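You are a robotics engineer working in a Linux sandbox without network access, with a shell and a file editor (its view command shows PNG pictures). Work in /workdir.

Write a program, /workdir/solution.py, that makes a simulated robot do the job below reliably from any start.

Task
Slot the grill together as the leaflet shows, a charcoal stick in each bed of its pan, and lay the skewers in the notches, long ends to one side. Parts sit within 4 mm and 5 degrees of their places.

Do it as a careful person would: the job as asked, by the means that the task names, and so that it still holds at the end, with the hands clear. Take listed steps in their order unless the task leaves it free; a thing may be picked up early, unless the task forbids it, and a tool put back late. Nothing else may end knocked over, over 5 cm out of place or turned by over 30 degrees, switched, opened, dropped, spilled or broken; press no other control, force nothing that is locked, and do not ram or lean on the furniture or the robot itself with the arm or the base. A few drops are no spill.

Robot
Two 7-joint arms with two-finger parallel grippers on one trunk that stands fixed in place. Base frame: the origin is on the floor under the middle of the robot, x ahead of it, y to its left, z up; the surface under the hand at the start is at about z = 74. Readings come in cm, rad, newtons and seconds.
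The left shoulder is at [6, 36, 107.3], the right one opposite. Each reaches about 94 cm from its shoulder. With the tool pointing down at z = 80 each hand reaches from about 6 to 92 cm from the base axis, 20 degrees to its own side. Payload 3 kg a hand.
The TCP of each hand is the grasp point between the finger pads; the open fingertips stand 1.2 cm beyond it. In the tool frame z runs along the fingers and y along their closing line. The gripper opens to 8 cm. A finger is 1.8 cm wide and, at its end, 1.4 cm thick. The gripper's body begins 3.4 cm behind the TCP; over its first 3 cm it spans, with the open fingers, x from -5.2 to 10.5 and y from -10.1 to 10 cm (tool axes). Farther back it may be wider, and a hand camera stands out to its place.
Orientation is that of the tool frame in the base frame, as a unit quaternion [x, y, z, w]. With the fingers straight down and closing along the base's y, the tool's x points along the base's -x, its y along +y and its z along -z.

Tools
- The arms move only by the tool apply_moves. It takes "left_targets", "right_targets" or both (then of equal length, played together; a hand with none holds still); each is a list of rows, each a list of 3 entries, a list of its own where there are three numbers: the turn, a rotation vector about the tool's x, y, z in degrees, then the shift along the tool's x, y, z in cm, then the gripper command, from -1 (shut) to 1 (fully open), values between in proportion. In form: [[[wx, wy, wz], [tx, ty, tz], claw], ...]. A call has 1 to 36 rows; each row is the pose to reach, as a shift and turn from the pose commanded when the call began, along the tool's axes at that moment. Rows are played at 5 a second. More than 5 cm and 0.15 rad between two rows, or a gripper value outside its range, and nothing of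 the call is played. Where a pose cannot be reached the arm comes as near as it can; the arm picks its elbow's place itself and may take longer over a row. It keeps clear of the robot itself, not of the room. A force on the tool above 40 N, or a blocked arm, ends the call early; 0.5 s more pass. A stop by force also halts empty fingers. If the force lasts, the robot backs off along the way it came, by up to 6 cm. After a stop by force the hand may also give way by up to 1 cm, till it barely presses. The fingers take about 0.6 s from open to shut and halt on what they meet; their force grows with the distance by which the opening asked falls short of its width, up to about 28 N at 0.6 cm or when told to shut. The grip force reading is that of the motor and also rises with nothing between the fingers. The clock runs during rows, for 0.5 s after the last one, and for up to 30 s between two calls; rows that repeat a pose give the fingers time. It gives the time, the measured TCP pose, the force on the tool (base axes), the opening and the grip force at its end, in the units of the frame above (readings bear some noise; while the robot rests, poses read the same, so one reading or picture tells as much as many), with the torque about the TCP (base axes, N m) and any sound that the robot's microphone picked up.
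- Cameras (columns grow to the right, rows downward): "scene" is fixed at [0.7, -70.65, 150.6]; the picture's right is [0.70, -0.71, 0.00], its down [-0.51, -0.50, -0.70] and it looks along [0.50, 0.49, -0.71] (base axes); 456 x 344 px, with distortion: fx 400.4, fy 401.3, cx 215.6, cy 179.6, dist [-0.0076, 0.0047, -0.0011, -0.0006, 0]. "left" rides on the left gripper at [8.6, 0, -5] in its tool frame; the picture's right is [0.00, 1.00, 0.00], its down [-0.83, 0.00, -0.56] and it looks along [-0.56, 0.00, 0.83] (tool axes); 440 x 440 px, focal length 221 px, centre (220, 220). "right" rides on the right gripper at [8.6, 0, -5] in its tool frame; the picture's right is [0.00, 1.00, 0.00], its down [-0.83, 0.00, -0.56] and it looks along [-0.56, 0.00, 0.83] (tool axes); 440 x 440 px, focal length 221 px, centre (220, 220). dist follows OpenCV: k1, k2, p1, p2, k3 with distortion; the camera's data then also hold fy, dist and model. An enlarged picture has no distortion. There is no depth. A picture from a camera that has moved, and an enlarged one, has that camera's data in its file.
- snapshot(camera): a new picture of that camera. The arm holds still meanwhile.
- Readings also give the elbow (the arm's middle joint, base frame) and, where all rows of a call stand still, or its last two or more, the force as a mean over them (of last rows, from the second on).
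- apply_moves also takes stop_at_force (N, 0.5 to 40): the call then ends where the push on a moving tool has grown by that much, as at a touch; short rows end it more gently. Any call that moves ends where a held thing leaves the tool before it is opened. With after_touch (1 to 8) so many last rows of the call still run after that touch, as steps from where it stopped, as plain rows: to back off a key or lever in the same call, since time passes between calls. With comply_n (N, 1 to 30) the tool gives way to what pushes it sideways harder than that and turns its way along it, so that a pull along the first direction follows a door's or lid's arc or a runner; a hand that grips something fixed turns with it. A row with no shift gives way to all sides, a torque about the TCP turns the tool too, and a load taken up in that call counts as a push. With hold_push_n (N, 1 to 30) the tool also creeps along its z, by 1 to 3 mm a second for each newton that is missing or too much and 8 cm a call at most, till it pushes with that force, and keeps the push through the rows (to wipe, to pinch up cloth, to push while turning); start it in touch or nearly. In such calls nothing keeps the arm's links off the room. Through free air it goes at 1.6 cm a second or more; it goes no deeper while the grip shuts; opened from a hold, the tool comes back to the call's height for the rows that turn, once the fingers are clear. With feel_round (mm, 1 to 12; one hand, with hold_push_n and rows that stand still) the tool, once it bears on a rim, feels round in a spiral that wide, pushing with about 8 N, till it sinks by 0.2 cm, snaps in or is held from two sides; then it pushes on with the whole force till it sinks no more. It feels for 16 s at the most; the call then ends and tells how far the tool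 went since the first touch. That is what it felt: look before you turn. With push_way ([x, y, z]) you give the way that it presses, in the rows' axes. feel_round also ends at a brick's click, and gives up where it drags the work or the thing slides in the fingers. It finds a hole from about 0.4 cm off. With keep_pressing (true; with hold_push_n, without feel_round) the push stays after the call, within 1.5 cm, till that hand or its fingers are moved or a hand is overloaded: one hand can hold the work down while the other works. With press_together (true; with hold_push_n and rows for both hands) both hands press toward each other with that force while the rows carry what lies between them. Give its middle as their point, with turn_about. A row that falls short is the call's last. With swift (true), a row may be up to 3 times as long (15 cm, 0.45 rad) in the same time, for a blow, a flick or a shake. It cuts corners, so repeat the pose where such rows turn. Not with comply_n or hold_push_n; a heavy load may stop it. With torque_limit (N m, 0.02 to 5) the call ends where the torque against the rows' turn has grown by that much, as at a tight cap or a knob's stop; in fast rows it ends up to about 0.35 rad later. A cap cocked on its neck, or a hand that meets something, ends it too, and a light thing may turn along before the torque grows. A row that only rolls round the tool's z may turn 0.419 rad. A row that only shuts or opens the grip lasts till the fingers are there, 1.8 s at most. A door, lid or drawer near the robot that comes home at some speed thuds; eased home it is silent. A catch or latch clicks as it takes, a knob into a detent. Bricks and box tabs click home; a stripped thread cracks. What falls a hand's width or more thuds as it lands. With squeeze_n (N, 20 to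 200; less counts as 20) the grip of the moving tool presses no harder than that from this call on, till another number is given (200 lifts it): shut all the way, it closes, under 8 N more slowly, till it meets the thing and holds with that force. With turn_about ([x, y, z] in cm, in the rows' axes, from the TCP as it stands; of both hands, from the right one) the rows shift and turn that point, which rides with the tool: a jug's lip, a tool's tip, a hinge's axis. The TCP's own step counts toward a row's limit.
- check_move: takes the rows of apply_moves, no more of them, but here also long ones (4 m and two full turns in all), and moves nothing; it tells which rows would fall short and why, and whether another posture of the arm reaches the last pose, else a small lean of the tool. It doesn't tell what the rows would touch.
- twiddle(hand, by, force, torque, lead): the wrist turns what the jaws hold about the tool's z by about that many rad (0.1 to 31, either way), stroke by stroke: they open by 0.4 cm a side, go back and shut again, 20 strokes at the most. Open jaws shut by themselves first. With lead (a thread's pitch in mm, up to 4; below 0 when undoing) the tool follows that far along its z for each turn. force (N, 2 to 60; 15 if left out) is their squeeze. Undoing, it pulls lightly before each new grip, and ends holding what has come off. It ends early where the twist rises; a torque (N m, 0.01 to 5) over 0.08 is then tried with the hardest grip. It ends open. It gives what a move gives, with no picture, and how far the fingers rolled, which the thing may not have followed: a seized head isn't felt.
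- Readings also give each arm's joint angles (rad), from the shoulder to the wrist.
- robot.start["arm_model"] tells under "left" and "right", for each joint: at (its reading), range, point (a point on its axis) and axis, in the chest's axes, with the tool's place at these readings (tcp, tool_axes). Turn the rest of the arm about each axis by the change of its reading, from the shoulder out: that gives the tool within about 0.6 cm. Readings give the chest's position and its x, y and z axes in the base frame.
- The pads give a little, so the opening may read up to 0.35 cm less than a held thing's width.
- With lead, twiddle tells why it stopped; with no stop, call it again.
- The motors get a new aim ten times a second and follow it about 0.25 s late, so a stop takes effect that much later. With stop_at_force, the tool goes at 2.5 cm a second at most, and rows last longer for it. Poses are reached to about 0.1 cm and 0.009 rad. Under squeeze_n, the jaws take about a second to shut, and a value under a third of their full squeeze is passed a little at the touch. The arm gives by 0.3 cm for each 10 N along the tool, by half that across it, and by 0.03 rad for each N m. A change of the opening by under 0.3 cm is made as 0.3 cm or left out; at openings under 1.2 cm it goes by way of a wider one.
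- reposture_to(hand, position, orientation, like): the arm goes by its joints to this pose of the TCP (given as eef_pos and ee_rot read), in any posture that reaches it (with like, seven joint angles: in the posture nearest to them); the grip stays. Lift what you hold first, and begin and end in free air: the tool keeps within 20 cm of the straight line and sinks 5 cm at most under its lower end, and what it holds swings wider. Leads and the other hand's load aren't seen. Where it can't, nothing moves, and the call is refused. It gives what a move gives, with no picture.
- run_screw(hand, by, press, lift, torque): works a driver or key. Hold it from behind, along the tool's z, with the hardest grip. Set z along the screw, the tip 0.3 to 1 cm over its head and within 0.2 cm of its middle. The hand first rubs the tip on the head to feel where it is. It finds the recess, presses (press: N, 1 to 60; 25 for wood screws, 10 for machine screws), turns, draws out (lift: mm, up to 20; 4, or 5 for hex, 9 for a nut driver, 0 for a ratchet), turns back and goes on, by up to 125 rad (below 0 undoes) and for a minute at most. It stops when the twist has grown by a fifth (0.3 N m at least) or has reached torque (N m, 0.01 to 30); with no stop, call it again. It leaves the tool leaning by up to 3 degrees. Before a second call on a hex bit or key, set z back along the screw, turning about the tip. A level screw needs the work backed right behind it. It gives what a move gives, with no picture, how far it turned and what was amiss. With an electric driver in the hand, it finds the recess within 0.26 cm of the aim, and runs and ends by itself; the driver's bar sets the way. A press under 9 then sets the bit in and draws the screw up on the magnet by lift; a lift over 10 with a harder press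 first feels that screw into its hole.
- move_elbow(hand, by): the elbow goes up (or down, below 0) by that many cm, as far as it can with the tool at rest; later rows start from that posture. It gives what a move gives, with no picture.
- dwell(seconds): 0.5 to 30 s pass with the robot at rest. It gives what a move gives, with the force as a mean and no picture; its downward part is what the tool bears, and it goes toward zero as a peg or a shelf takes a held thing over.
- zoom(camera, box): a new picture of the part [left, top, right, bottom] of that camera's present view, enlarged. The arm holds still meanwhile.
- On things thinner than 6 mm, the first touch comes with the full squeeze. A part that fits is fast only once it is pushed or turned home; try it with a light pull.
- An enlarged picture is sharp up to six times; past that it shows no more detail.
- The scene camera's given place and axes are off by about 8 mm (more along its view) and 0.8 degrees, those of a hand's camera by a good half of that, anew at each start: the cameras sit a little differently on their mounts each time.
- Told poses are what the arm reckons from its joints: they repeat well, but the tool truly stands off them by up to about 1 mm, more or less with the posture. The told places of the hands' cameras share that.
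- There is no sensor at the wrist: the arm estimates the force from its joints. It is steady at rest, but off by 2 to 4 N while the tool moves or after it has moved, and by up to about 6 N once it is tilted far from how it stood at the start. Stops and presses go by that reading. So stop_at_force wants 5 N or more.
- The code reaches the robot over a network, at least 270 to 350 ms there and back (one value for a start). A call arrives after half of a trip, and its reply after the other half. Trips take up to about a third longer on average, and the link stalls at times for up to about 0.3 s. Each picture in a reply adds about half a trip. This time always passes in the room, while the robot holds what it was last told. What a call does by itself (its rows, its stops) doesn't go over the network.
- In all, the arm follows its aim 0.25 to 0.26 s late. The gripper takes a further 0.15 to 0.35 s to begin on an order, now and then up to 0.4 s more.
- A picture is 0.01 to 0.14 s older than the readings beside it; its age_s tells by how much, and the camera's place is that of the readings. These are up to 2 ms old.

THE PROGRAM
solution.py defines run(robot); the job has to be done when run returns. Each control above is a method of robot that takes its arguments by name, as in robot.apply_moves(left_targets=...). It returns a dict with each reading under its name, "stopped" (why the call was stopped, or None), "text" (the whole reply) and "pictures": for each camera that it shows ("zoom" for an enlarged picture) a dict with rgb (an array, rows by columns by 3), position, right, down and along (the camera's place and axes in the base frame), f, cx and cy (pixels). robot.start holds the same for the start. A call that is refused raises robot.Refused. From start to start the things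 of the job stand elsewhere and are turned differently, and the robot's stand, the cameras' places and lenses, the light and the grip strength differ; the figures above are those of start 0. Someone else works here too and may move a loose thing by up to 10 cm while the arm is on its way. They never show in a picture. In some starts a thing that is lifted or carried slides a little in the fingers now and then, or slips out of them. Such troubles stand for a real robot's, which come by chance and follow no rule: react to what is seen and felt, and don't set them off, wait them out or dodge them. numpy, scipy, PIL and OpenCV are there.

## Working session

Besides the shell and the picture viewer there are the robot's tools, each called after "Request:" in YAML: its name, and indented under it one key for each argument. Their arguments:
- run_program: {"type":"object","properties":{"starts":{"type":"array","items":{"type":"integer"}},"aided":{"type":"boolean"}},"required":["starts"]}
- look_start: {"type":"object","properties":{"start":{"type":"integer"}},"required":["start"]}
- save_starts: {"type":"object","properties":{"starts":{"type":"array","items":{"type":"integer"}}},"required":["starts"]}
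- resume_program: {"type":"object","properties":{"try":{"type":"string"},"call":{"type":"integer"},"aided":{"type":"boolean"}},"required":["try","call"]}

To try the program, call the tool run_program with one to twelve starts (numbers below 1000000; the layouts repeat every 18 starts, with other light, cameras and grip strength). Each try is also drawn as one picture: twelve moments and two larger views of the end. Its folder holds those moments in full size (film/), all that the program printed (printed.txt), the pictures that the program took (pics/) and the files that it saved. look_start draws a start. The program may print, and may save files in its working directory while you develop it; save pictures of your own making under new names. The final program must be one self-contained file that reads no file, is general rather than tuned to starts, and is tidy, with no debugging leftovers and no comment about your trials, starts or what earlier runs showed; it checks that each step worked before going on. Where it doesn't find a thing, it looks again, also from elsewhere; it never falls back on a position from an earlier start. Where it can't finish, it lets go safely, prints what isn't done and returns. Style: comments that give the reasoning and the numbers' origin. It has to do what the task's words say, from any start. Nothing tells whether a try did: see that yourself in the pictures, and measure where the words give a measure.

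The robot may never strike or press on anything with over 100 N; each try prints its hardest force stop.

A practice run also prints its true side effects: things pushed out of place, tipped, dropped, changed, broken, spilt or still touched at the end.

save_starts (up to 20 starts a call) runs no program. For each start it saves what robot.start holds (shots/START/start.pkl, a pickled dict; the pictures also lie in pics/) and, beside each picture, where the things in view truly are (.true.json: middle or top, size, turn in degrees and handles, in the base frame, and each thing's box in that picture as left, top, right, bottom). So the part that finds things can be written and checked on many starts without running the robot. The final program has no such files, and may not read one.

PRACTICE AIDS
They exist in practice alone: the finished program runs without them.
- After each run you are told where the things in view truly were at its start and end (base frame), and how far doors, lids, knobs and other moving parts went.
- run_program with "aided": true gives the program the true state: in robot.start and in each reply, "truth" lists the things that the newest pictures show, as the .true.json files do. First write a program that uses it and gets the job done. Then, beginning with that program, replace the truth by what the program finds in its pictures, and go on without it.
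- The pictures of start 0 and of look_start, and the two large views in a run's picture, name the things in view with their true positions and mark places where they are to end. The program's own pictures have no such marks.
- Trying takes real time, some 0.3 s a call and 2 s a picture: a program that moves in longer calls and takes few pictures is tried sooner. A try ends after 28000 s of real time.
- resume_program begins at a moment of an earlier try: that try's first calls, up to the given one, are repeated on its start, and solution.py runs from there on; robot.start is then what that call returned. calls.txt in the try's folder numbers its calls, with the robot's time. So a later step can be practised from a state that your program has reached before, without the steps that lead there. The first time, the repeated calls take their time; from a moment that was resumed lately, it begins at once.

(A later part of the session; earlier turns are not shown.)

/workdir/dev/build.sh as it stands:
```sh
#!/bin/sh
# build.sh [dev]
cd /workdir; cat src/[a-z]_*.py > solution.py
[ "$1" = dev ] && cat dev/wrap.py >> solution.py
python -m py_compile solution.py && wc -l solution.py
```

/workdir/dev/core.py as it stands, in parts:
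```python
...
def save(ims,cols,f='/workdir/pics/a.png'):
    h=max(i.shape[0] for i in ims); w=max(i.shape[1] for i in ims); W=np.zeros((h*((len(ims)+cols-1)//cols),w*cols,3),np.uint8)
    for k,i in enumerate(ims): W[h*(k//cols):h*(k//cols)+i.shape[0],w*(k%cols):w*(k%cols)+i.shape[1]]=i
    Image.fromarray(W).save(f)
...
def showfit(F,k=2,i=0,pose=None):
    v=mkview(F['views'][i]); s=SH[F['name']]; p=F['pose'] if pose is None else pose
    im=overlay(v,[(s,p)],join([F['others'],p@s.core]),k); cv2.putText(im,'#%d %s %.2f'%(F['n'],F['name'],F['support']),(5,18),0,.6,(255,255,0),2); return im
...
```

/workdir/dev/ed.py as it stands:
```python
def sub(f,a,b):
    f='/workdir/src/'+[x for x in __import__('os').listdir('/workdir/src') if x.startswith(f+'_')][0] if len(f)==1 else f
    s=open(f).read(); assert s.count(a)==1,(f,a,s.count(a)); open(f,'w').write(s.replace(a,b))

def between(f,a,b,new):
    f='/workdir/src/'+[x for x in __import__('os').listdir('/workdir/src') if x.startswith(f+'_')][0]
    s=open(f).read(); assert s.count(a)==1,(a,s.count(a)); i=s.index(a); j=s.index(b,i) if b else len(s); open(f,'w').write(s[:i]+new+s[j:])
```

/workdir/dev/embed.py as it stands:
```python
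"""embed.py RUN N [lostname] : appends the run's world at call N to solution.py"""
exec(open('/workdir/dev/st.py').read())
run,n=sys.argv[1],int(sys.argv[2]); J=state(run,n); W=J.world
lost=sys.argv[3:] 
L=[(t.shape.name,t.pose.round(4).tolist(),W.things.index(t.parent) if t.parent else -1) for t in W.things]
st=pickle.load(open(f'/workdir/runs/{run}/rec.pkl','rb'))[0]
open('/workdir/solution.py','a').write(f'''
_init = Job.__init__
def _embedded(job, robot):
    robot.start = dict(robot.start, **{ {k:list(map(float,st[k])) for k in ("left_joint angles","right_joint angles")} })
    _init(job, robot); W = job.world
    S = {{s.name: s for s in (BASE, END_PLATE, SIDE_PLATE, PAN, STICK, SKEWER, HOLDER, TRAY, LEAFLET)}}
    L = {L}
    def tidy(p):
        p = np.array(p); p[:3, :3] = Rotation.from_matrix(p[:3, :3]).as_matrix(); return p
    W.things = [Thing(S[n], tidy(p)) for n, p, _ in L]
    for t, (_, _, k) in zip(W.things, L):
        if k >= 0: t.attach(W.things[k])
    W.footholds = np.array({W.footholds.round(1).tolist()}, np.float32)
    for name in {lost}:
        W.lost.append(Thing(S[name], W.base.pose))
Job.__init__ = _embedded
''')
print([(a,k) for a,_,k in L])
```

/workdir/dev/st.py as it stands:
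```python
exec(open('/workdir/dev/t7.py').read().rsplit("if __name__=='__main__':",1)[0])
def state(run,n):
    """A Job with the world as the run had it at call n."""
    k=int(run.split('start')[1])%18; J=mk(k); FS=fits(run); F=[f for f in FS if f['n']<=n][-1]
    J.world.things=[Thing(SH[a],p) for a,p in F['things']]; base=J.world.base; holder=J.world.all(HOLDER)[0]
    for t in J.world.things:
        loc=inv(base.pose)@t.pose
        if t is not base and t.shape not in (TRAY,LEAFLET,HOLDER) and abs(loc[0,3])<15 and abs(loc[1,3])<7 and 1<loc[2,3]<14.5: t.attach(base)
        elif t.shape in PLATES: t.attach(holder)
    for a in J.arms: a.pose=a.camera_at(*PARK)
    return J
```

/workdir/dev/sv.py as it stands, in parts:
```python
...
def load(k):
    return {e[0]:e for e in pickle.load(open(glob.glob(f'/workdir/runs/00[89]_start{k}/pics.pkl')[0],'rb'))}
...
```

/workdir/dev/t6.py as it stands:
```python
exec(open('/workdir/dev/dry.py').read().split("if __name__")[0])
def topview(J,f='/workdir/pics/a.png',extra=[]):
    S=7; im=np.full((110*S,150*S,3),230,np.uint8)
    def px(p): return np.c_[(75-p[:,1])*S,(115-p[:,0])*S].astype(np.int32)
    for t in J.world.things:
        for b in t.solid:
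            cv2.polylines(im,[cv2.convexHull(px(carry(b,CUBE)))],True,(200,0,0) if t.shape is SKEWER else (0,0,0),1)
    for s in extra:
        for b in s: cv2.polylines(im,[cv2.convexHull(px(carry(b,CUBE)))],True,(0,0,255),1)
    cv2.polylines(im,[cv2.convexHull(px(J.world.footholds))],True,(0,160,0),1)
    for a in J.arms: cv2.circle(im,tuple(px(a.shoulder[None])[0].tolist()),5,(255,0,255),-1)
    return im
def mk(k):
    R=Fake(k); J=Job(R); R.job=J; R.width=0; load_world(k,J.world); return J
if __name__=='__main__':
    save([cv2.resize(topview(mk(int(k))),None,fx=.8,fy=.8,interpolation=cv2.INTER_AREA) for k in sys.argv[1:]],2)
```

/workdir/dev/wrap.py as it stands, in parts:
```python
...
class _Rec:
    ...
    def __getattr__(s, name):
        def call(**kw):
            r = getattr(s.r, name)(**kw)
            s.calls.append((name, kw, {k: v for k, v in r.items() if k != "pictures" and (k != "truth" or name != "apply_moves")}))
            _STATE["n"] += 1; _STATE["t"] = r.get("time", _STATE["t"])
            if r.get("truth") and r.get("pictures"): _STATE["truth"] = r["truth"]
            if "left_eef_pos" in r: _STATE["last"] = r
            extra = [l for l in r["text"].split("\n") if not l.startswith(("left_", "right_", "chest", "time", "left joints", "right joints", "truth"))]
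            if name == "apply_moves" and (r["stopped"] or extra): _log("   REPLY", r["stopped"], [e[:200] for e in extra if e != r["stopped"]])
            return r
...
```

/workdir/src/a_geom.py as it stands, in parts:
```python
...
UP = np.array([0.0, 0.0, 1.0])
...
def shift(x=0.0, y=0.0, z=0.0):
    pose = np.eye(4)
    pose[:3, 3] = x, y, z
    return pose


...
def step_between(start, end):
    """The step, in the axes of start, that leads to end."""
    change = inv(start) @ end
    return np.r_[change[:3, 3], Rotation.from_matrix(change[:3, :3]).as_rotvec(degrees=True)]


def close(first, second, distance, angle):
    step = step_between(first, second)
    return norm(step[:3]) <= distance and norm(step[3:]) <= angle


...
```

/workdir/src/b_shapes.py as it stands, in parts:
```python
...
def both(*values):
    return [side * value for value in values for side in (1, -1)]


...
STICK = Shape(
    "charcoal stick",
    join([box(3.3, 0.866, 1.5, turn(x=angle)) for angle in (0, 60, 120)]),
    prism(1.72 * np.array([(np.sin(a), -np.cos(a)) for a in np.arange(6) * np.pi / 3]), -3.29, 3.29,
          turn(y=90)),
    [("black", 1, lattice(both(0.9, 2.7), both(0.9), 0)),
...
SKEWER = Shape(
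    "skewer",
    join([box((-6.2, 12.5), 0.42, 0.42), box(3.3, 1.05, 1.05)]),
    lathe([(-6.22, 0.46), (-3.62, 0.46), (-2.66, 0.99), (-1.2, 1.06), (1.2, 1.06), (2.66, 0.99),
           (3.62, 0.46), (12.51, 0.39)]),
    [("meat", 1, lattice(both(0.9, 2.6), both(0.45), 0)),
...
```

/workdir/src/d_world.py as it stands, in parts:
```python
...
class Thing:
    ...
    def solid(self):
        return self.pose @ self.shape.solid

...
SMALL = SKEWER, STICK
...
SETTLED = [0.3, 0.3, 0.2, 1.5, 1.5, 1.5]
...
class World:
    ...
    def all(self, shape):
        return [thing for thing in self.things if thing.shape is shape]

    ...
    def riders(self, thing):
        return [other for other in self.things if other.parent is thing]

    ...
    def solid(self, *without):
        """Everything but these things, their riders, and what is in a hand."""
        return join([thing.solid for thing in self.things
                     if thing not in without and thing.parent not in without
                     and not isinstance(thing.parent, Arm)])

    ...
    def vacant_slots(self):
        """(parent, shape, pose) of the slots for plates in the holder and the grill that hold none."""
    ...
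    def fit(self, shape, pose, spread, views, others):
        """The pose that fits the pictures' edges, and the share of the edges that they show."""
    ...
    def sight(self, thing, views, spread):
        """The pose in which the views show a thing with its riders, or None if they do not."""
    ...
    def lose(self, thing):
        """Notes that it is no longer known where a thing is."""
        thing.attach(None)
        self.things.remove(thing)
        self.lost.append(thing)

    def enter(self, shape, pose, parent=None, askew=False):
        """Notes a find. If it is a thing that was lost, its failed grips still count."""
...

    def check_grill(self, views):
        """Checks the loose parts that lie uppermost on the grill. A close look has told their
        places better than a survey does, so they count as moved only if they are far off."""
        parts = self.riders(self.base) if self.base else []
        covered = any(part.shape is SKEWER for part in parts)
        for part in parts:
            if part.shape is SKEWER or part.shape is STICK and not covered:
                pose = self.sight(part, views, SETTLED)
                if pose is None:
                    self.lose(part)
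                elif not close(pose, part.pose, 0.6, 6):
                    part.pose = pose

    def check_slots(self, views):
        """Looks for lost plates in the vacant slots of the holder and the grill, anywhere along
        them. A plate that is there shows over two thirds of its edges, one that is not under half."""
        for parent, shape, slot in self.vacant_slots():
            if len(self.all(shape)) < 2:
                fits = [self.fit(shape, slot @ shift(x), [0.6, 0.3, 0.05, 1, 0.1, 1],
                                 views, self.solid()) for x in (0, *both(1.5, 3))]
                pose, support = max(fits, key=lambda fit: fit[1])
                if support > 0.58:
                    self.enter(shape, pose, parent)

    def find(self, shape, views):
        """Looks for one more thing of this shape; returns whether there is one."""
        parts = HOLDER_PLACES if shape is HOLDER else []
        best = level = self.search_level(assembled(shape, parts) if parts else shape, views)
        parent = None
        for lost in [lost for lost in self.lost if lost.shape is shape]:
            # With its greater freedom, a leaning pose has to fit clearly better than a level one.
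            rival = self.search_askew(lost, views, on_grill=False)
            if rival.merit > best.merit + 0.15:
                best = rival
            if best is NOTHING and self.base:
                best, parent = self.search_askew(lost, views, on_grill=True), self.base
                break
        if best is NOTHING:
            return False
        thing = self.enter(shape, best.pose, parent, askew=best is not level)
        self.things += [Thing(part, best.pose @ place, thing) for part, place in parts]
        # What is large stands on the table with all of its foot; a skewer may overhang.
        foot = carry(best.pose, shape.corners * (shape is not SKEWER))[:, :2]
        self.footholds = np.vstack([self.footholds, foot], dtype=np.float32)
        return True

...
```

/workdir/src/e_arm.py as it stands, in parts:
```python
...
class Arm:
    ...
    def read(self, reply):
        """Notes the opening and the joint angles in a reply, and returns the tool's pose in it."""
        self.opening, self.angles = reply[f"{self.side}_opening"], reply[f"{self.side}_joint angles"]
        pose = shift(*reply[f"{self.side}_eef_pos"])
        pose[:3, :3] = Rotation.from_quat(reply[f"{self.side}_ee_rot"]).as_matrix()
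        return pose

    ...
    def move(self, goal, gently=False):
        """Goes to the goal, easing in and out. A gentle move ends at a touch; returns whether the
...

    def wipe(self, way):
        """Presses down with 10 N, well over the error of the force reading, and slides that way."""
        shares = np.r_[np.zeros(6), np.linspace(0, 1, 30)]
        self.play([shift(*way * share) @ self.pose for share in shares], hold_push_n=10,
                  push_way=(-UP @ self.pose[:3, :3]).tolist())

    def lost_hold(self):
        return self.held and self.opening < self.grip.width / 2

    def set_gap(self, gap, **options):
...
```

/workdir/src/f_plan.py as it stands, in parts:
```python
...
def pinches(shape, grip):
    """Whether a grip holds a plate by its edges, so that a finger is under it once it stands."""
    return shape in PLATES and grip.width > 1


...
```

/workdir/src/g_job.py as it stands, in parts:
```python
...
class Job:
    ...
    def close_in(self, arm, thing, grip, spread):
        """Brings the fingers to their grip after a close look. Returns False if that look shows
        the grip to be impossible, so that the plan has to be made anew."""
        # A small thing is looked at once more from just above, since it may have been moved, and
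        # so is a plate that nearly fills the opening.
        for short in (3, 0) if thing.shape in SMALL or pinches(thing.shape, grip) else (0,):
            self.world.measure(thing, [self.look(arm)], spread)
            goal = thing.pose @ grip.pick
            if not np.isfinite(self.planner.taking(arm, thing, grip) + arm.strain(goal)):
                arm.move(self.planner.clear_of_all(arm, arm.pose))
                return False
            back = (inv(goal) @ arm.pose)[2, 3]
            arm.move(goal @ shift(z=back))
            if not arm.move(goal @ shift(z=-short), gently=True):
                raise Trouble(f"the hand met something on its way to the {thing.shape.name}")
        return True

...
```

```bash
cd /workdir; python - <<'E'
import pickle
st,calls=pickle.load(open('runs/026_start36/rec.pkl','rb'))
for n in (229,264):
    for k in range(n-1,0,-1):
        T=calls[k][2].get('truth')
        if T and any('pan' in t['name'] for t in T):
            print(n,k,[(t['name'][-5:],t.get('centre'),t.get('yaw'),t.get('tilt')) for t in T if any(w in t['name'] for w in ('pan','stick','base','plate'))]); break
E
cat dev/t7.py; cat dev/dry.py
```

```text
229 228 [(' base', [55.5, -15.0, 76.0], -90.0, 0), ('plate', [55.6, -2.4, 80.6], -90.0, 2), ('plate', [50.7, 16.3, 78.6], 7.0, 0), ('plate', [55.4, -27.5, 80.6], -90.0, 0), ('plate', [51.2, 12.3, 78.6], 7.0, 0), ('l pan', [55.6, -14.9, 81.7], -90.0, 0), ('stick', [55.7, -6.7, 82.4], -90.0, 0), ('stick', [55.5, -23.2, 82.4], -89.0, 0), ('stick', [55.6, -12.3, 82.4], -90.0, 0), ('stick', [55.6, -17.8, 82.4], 90.0, 0)]
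264 263 [(' base', [55.5, -15.0, 76.0], -90.0, 0), ('plate', [55.6, -2.4, 80.6], -90.0, 2), ('plate', [50.7, 16.1, 78.6], 7.0, 0), ('plate', [55.4, -27.5, 80.6], -90.0, 0), ('plate', [67.8, -16.5, 74.1], -91.0, 90), ('l pan', [55.4, -14.9, 81.7], -90.0, 0), ('stick', [55.1, -6.1, 82.4], -90.0, 0), ('stick', [55.4, -23.1, 82.4], -89.0, 0), ('stick', [55.0, -12.2, 82.4], -91.0, 0), ('stick', [55.0, -17.5, 82.4], 90.0, 0)]
exec(open('/workdir/dev/t6.py').read().split("if __name__=='__main__':\n    save")[0])
def build(J,upto,skip=()):
    base=J.world.base
    for shape,places in J.steps()[:upto]:
        things=[t for t in J.world.all(shape) if t not in skip]
        for t,p in zip(things,places): t.parent=base; t.local=p
def feas(J,t):
    out=[]
    for arm in J.arms:
        for g in GRIPS[t.shape]:
            p=t.pose@g.pick; s=arm.strain(p)+arm.strain(p@STAND_OFF)
            if np.isfinite(s): out.append((arm.side,round(g.cost,1),round(float(s),1),round(float(J.planner.taking(arm,t,g)),1),g))
    return out
if __name__=='__main__':
    J=mk(0); t=min(J.world.all(SKEWER),key=lambda t:t.pose[0,3]); build(J,5,[t]); print(t.pose[:3,3],heading(t.pose[:3,0]))
    F=feas(J,t); print(len(F),[f[:4] for f in sorted(F,key=lambda f:sum(f[1:4]))[:8]])
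    print([ (s.name,len(p),len(th)) for s,p,th in J.state()])
    s,p,th=list(J.state())[-1]
    print(J.planner.plan([t],J.targets(s,p)) is not None, J.planner.detour(t,J.targets(s,p),J.grill_to_come(s)) is not None)
    J=mk(15)
    for t in J.world.all(STICK):
        F=feas(J,t); print(t.pose[:3,3],heading(t.pose[:3,0]),len(F),[f[:4] for f in sorted(F,key=lambda f:sum(f[1:4]))[:4]])
    build(J,2)
    for t in J.world.all(STICK):
        F=feas(J,t); print(t.pose[:3,3],heading(t.pose[:3,0]),len(F),[f[:4] for f in sorted(F,key=lambda f:sum(f[1:4]))[:4]])
import sys
exec(open('/workdir/dev/core.py').read())
SH={s.name:s for s in (BASE,END_PLATE,SIDE_PLATE,PAN,STICK,SKEWER,HOLDER,TRAY,LEAFLET)}
class Fake:
    class Refused(Exception): pass
    def __init__(s,k):
        s.start=pickle.load(open(f'/workdir/shots/{k}/start.pkl','rb')); s.st=dict(s.start); s.P={}; s.n=0; s.rows=0; s.job=None
        for h in ('left','right'):
            T=shift(*s.st[h+'_eef_pos']); T[:3,:3]=Rotation.from_quat(s.st[h+'_ee_rot']).as_matrix(); s.P[h]=T
    def apply_moves(s,stop_at_force=None,squeeze_n=None,**kw):
        (key,rows),=kw.items(); h=key[:-8]; assert len(rows)<=36,len(rows); s.n+=1; s.rows+=len(rows)
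        prev=s.P[h]; arm=s.job.arms[h=='right']
        for w,t,c in rows:
            T=s.P[h]@steps_to_poses(list(t)+list(w)); assert close(prev,T,5,8.59),step_between(prev,T); prev=T; assert -1<=c<=1
            sp=norm(arm.joints(T)[0]-arm.shoulder)
            if not 21.3<sp<71.9: print('   SPAN',h,sp,T[:3,3])
        s.P[h]=T; s.st[h+'_eef_pos']=list(T[:3,3]); s.st[h+'_ee_rot']=list(Rotation.from_matrix(T[:3,:3]).as_quat())
        s.st[h+'_opening']=max(4*(c+1),s.width if c==-1 else 0); return dict(s.st)
def load_world(k,W):
    L=pickle.load(open(f'/workdir/dev/w{k}.pkl','rb')); holder=None
    if k==11:
        L=[e for e in L if not(e[0]=='charcoal stick')]+[(s.name,p) for s,p in true_things(k) if s is STICK]
    for n,p in L:
        t=Thing(SH[n],p); W.things.append(t)
        if n==HOLDER.name: holder=t
        if SH[n] in PLATES: t.attach(holder)
        W.footholds=np.vstack([W.footholds,carry(p,t.shape.corners*(t.shape is not SKEWER))[:,:2]],dtype=np.float32)
def dry(k,verbose,mod=None):
    R=Fake(k); J=Job(R); R.job=J; R.width=0; load_world(k,J.world)
    if mod: mod(J)
    J.survey=lambda *a,**k:[J.park(a) for a in J.arms]; J.look=lambda *a,**k:None; J.watch=lambda *a:None; J.world.measure=lambda *a:None
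    J.find_grill=J.find_load=lambda *a:None
    np_=J.next_plan; out=[]
    def nxt():
        t=time.time(); r=np_()
        if r:
            R.width=r.grip.width; seat=on_grill(r.target@r.grip.hold)
            out.append('%s%s%s%.0f'%(r.arm.side[0].upper(),{'base':'B','end plate':'e','side plate':'s','pan':'p','charcoal stick':'c','skewer':'k'}[r.thing.shape.name],'' if seat else '>',r.cost))
            if verbose or not seat: print('  ',out[-1],r.thing.pose[:2,3],'%.0f'%heading(r.thing.pose[:3,0]),'->',r.target[:2,3],'%.0f'%heading(r.target[:3,0]),'at',r.grip.pick[:3,3],'axis',r.grip.pick[:3,2],'%.1fs'%(time.time()-t))
        return r
    J.next_plan=nxt; t=time.time(); J.work(); J.finish()
    print(k,' '.join(out),'calls',R.n,'rows',R.rows,'%.0fs'%(time.time()-t),flush=True)
if __name__=='__main__':
    for k in map(int,sys.argv[2:]): dry(k,sys.argv[1]=='v')
```

```bash
cd /workdir; cat > /tmp/e.py <<'E'
exec(open('/workdir/dev/ed.py').read())
between('d','    def check_grill(self, views):','    def find(self, shape, views):','''    def check_grill(self, views):
        """Checks the loose parts that lie uppermost on the grill. A close look has told their
        places better than a survey does, so they count as moved only if they are far off."""
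        parts = self.riders(self.base) if self.base else []
        covered = any(part.shape is SKEWER for part in parts)
        for part in parts:
            if part.shape is SKEWER or part.shape is STICK and not covered:
                # Most likely it still lies in its seat, which fixes its height and its roll.
                pose, support = self.fit(part.shape, part.pose, part.spread, views, self.solid(part))
                if support < 0.55:
                    pose = self.sight(part, views, SETTLED)
                if pose is None:
                    self.lose(part)
                elif not close(pose, part.pose, 0.6, 6):
                    part.pose = pose

    def check_slots(self, views):
        """Looks for lost plates in the vacant slots of the holder and the grill, anywhere along
        them. A plate that is there shows over two thirds of its edges, one that is not about half."""
        for parent, shape, slot in self.vacant_slots():
            if len(self.all(shape)) < 2:
                fits = [self.fit(shape, slot @ shift(x), [0.6, 0.3, 0.05, 1, 0.1, 1],
                                 views, self.solid()) for x in (0, *both(1.5, 3))]
                pose, support = max(fits, key=lambda fit: fit[1])
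                play = 0.4 if parent is self.base else 1.5
                if support > 0.58 and abs(step_between(slot, pose)[1]) < play:
                    self.enter(shape, pose, parent)

''')
between('e','    def wipe(self, way):','    def lost_hold','''    def wipe(self, way):
        """Comes down to a touch, presses with 10 N, which is well over the error of the force
        reading, and slides that way."""
        self.move(shift(z=-1.3) @ self.pose, gently=True)
        shares = np.r_[np.zeros(6), np.linspace(0, 1, 30)]
        self.play([shift(*way * share) @ self.pose for share in shares], hold_push_n=10,
                  push_way=(-UP @ self.pose[:3, :3]).tolist())

''')
sub('g','''        # A small thing is looked at once more from just above, since it may have been moved, and
        # so is a plate that nearly fills the opening.
        for short in (3, 0) if thing.shape in SMALL or pinches(thing.shape, grip) else (0,):
''','''        # A small thing on the table is looked at once more from just above, since it may have been
        # moved, and so is a plate that nearly fills the opening.
        twice = thing.shape in SMALL and not thing.parent or pinches(thing.shape, grip)
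        for short in (3, 0) if twice else (0,):
''')
sub('/workdir/dev/wrap.py','"truth"))]','"truth", "stops so far"))]')
E
python /tmp/e.py; grep -A12 "^#12[6-9]\|^#13[0-3]" runs/027_start36/log.txt | grep "play\|REPLY" | grep -v "REPLY None" | sed -n 1,14p | cut -c1-190; grep -B7 -A2 "^#183.*REPLY stop" runs/027_start36/log.txt | grep -v "REPLY None"| cut -c1-190; grep "^#10[0-9]" runs/027_start36/log.txt | cut -c1-190
```

```text
#127 t1032   play l 20 [ 60.54  40.5  100.28] y65.7 off 0.12 0.1 op 0.0 F [-1.1, 1.1, -1.6] elb [-0. -1.  0.] 
#128 t1036   play l 20 [67.59 -3.45 92.  ] y-3.3 off 0.20 0.1 op 0.0 F [0.7, 1.1, -0.5] elb [ 1.  1. -0.] 
#129 t1038   play l 5 [67.59 -3.45 84.07] y-3.3 off 0.12 0.2 op 0.0 F [-0.1, 1.8, -0.1] elb [ 1.  1. -0.] 
#131 t1041   play l 3 [67.59 -3.36 84.02] y-3.8 off 0.08 0.3 op 0.0 F [2.2, 1.5, -0.4] elb [ 1.  1. -0.] 
#132 t1047   play l 23 [67.59 -3.36 75.99] y-3.8 off 0.08 0.3 op 0.0 F [-1.2, 0.5, 0.6] elb [ 1.  1. -0.] gentle
#133 t1048    REPLY stopped in row 3 (left hand): the force on the tool passed its limit at 40 N (the readings are from after the stop); the commanded pose is now the measured one ['stops so
#133 t1048   play l 36 [67.85  1.13 75.99] y-3.8 off 4.54 0.3 op 0.0 F [1.6, 0.9, -0.2] elb [ 1.  1. -0.] 
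#134 t1050   play l 5 [67.51 -3.37 83.51] y-4.1 off 0.05 0.0 op 0.0 F [1.0, 0.8, -2.5] elb [ 1.  1. -0.] 
#135 t1052   play l 5 [67.51 -3.37 92.  ] y-4.1 off 0.09 0.2 op 0.0 F [1.0, 0.9, -1.1] elb [ 1.  1. -0.] 
#136 t1057   play l 20 [ 61.61  15.64 100.97] y87.8 off 0.03 0.1 op 0.0 F [-0.1, 0.0, -1.1] elb [-0. -1.  0.] 
#137 t1062   play l 20 [ 51.01  30.   109.94] y180.0 off 0.06 0.1 op 0.0 F [1.7, 1.0, -0.7] elb [ 0.  1. -0.] 
#139 t1065   play l 9 [ 71.01  28.   109.94] y180.0 off 0.08 0.4 op 7.99 F [-0.9, 1.8, -1.6] elb [-0. -3. -0.] 
#141 t1069   play l 12 [ 58.37   2.   109.36] y-180.0 off 0.17 0.4 op 7.99 F [0.7, 1.7, -1.3] elb [-1. -1. -0.] 
#179 t1208   play r 5 [68.27  8.5  84.07] y-63.3 off 0.08 0.4 op 0.0 F [-1.5, 0.2, -0.2] elb [ 4. -5. -2.] 
#180 t1208  fit side plate 1 [71.59 -3.63 74.18] y-93.4 step [-0.08  0.03 -0.02 -0.02 -0.06 -0.03] sup 0.98 err [-0.1   0.09  0.08]
#181 t1211   play r 3 [68.3   8.58 84.1 ] y-63.4 off 0.12 0.2 op 0.0 F [-1.2, -0.2, 0.1] elb [ 4. -5. -2.] 
#182 t1216   play r 23 [68.3   8.58 76.09] y-63.4 off 0.16 0.2 op 0.0 F [-0.5, 0.2, 0.3] elb [ 3. -5. -2.] gentle
#183 t1221    REPLY stopped in row 20 (right hand): the force on the tool passed its limit at 40 N (the readings are from after the stop); the commanded pose is now the measured one ['stops 
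#183 t1221   play r 36 [68.51 11.56 75.93] y-63.3 off 2.09 0.2 op 1.01 F [-1.0, 0.6, 1.6] elb [ 3. -4. -1.] 
#100 t924 REPOSTURE left [0.286, -0.15, -0.155, 2.124, 0.01, 1.421, 0.131] [ 50.89  29.84 109.98] y179.9
#101 t930   play l 20 [ 61.81  15.07 100.99] y89.3 off 0.08 0.2 op 0.0 F [0.3, 0.9, -0.6] elb [ 0. -0.  0.] 
#102 t934   play l 20 [67.76 -4.57 92.  ] y-1.1 off 0.18 0.1 op 0.0 F [1.1, 1.4, 0.1] elb [ 2.  3. -0.] 
#103 t936   play l 5 [67.76 -4.57 84.08] y-1.1 off 0.07 0.1 op 0.0 F [0.3, 0.1, -0.3] elb [ 2.  3. -0.] 
#104 t936  fit side plate 1 [ 71.44 -16.55  74.12] y-91.9 step [-0.1  -0.03  0.08  0.02 -0.71  0.01] sup 0.73 err [-0.15  0.08  0.02]
#104 t936  fit side plate 1 [ 71.44 -16.55  74.12] y-91.9 step [-0.1  -0.03  0.08  0.02 -0.72  0.  ] sup 0.73 err [-0.15  0.08  0.02]
#105 t939   play l 3 [67.83 -4.42 84.1 ] y-1.9 off 0.07 0.5 op 0.0 F [0.1, 0.4, -0.7] elb [ 2.  3. -0.] 
#106 t945   play l 23 [67.83 -4.42 76.02] y-1.9 off 0.06 0.4 op 0.0 F [0.8, 0.8, 0.4] elb [ 2.  3. -0.] gentle
#107 t953   play l 36 [68.16 12.07 76.02] y-1.9 off 0.75 0.9 op 0.0 F [-0.1, -4.7, 10.5] elb [ 1.  4. -0.] 
#108 t955   play l 5 [68.36 11.75 83.43] y-2.4 off 0.75 0.6 op 0.0 F [1.7, 1.2, -1.9] elb [ 2.  4. -0.] 
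#109 t957   play l 6 [68.24 12.07 92.  ] y-2.2 off 0.05 0.0 op 0.0 F [-1.1, -0.3, -2.0] elb [ 1.  4. -0.] 
```

```bash
cd /workdir; cat > /tmp/v.py <<'E'
exec(open('/workdir/dev/core.py').read())
FS=fits('027_start36')
F=find(FS,180,'side'); G=find(FS,176,'side')
save([showfit(F,1.6),showfit(G,1.6,1)],2)
st,calls=pickle.load(open('runs/027_start36/rec.pkl','rb'))
for n in (107,133,158,183): print(n,[l for l in calls[n-1][2]['text'].split('\n') if 'force' in l and 'gripper' not in l or 'eef' in l][:6])
E
python /tmp/v.py | cut -c1-600
```

```text
107 ['left_eef_pos: [68.41, 11.67, 75.43]', 'left_contact_force: [-0.1, -4.7, 10.5]', 'right_eef_pos: [32.93, -60.34, 107.91]', 'right_contact_force: [-0.3, 0.5, 1.0]']
133 ['left_eef_pos: [67.51, -3.37, 75.51]', 'left_contact_force: [1.6, 0.9, -0.2]', 'right_eef_pos: [32.82, -60.3, 107.99]', 'right_contact_force: [-0.1, 0.1, 0.2]', 'stopped in row 3 (left hand): the force on the tool passed its limit at 40 N (the readings are from after the stop); the commanded pose is now the measured one']
158 ['left_eef_pos: [68.2, 8.5, 75.53]', 'left_contact_force: [-0.4, 1.0, 0.5]', 'right_eef_pos: [32.8, -60.26, 108.12]', 'right_contact_force: [-1.8, 0.8, 0.3]', 'stopped in row 3 (left hand): the force on the tool passed its limit at 40 N (the readings are from after the stop); the commanded pose is now the measured one']
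183 ['left_eef_pos: [32.73, 60.16, 108.49]', 'left_contact_force: [0.3, 0.1, -1.1]', 'right_eef_pos: [68.62, 9.49, 75.64]', 'right_contact_force: [-1.0, 0.6, 1.6]', 'stopped in row 20 (right hand): the force on the tool passed its limit at 40 N (the readings are from after the stop); the commanded pose is now the measured one']
```

View /workdir/pics/a.png

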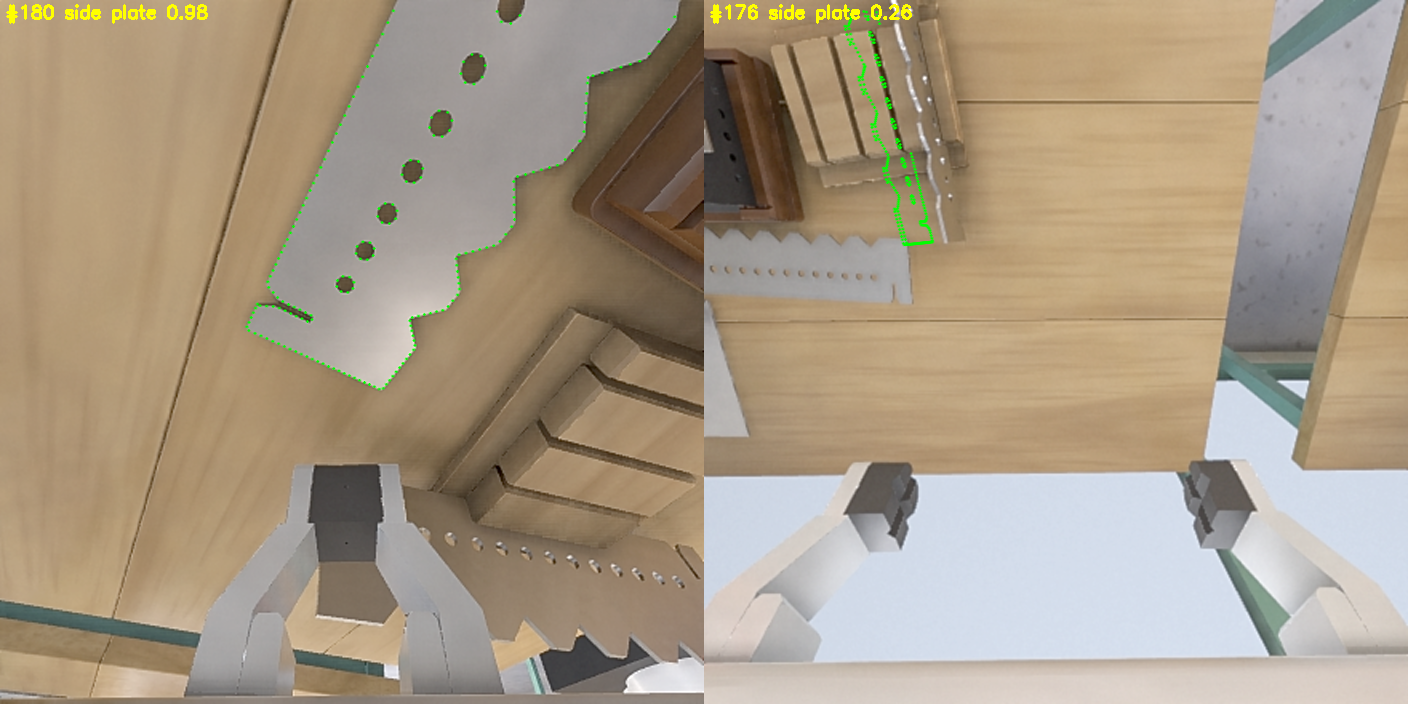

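```bash
cd /workdir; cat > /tmp/e.py <<'E'
exec(open('/workdir/dev/ed.py').read())
between('e','    def wipe(self, way):','    def lost_hold','''    def wipe(self, way):
        """Comes down to a touch and slides that way 4 mm deeper, which the arm's give turns into
        a push of about 13 N."""
        self.move(shift(z=-2) @ self.pose, gently=True)
        shares = np.r_[np.zeros(3), np.linspace(0, 1, 30)]
        self.play([shift(*way * share - 0.4 * UP) @ self.pose for share in shares])

''')
E
python /tmp/e.py; dev/build.sh dev; python dev/embed.py 026_start36 264 "side plate" | cut -c1-100
```

```text
2075 solution.py
[('base', -1), ('leaflet', -1), ('plate holder', -1), ('end plate', 0), ('end plate', 0), ('side pla
```

Request:
resume_program:
  try: "026_start36"
  call: 245
  aided: true

```text
start 36: the program ran to its end; ended at 2155 s after 494 calls; force stops 4, the hardest at 40 N; side effects: none; picture: runs/028_start36/film.png
truly, at the start (base frame, cm): grill base middle [55.5, -15.0, 76.0], turned -90.0 degrees; grill end plate middle [51.7, 8.3, 79.8], turned -83.0 degrees; notched side plate middle [50.7, 16.3, 78.6], turned 7.0 degrees; grill end plate middle [52.2, 4.4, 79.8], turned -83.0 degrees; notched side plate middle [51.2, 12.3, 78.6], turned 7.0 degrees; charcoal pan middle [40.6, -14.2, 75.2], turned -96.0 degrees; charcoal stick middle [32.0, 13.5, 75.5], turned 11.0 degrees; charcoal stick middle [60.0, 35.4, 75.5], turned -92.0 degrees; charcoal stick middle [53.6, 24.1, 75.5], turned -108.0 degrees; charcoal stick middle [76.9, 0.3, 75.5], turned 138.0 degrees; pork skewer middle [34.9, -48.5, 76.1], turned -3.0 degrees; pork skewer middle [53.4, -33.1, 75.1], turned -90.0 degrees; pork skewer middle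 [43.5, -49.0, 76.1], turned -3.0 degrees; pork skewer middle [29.6, -17.8, 75.1], turned 171.0 degrees; pork skewer middle [52.1, -49.5, 76.1], turned -3.0 degrees; pork skewer middle [56.4, -49.7, 76.1], turned -3.0 degrees
truly, at the end (base frame, cm): grill base middle [55.4, -15.0, 76.0], turned -90.0 degrees; grill end plate middle [55.3, -2.4, 80.6], turned -90.0 degrees; notched side plate middle [50.5, 16.5, 78.6], turned 10.0 degrees; grill end plate middle [55.4, -27.5, 80.6], turned -90.0 degrees; notched side plate middle [66.5, 4.0, 74.1], turned -84.0 degrees; charcoal pan middle [55.3, -14.9, 81.7], turned -90.0 degrees; charcoal stick middle [55.2, -6.5, 82.4], turned -91.0 degrees; charcoal stick middle [55.3, -23.1, 82.4], turned -89.0 degrees; charcoal stick middle [54.9, -12.2, 82.4], turned -91.0 degrees; charcoal stick middle [55.2, -17.7, 82.4], turned 90.0 degrees; pork skewer middle [34.9, -48.5, 76.1], turned -3.0 degrees; pork skewer middle [30.3, 1.4, 75.1], turned -60.0 degrees; pork skewer middle [43.5, -49.0, 76.1], turned -3.0 degrees; pork skewer middle [29.6, -17.8, 75.1], turned 171.0 degrees; pork skewer middle [52.1, -49.5, 76.1], turned -3.0 degrees; pork skewer middle [56.4, -49.7, 76.1], turned -3.0 degrees
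#37 Trouble: the charcoal stick is not where it should be.
#210 Trouble: the side plate slipped out of the fingers.
#273 Trouble: the side plate slipped out of the fingers.
#355 Trouble: the side plate slipped out of the fingers.
#437 Trouble: the side plate slipped out of the fingers.
#489 Trouble: the side plate slipped out of the fingers.
Not done: 2 x side plate, 7 x skewer.
calls 494 time 2155 cpu 268
```

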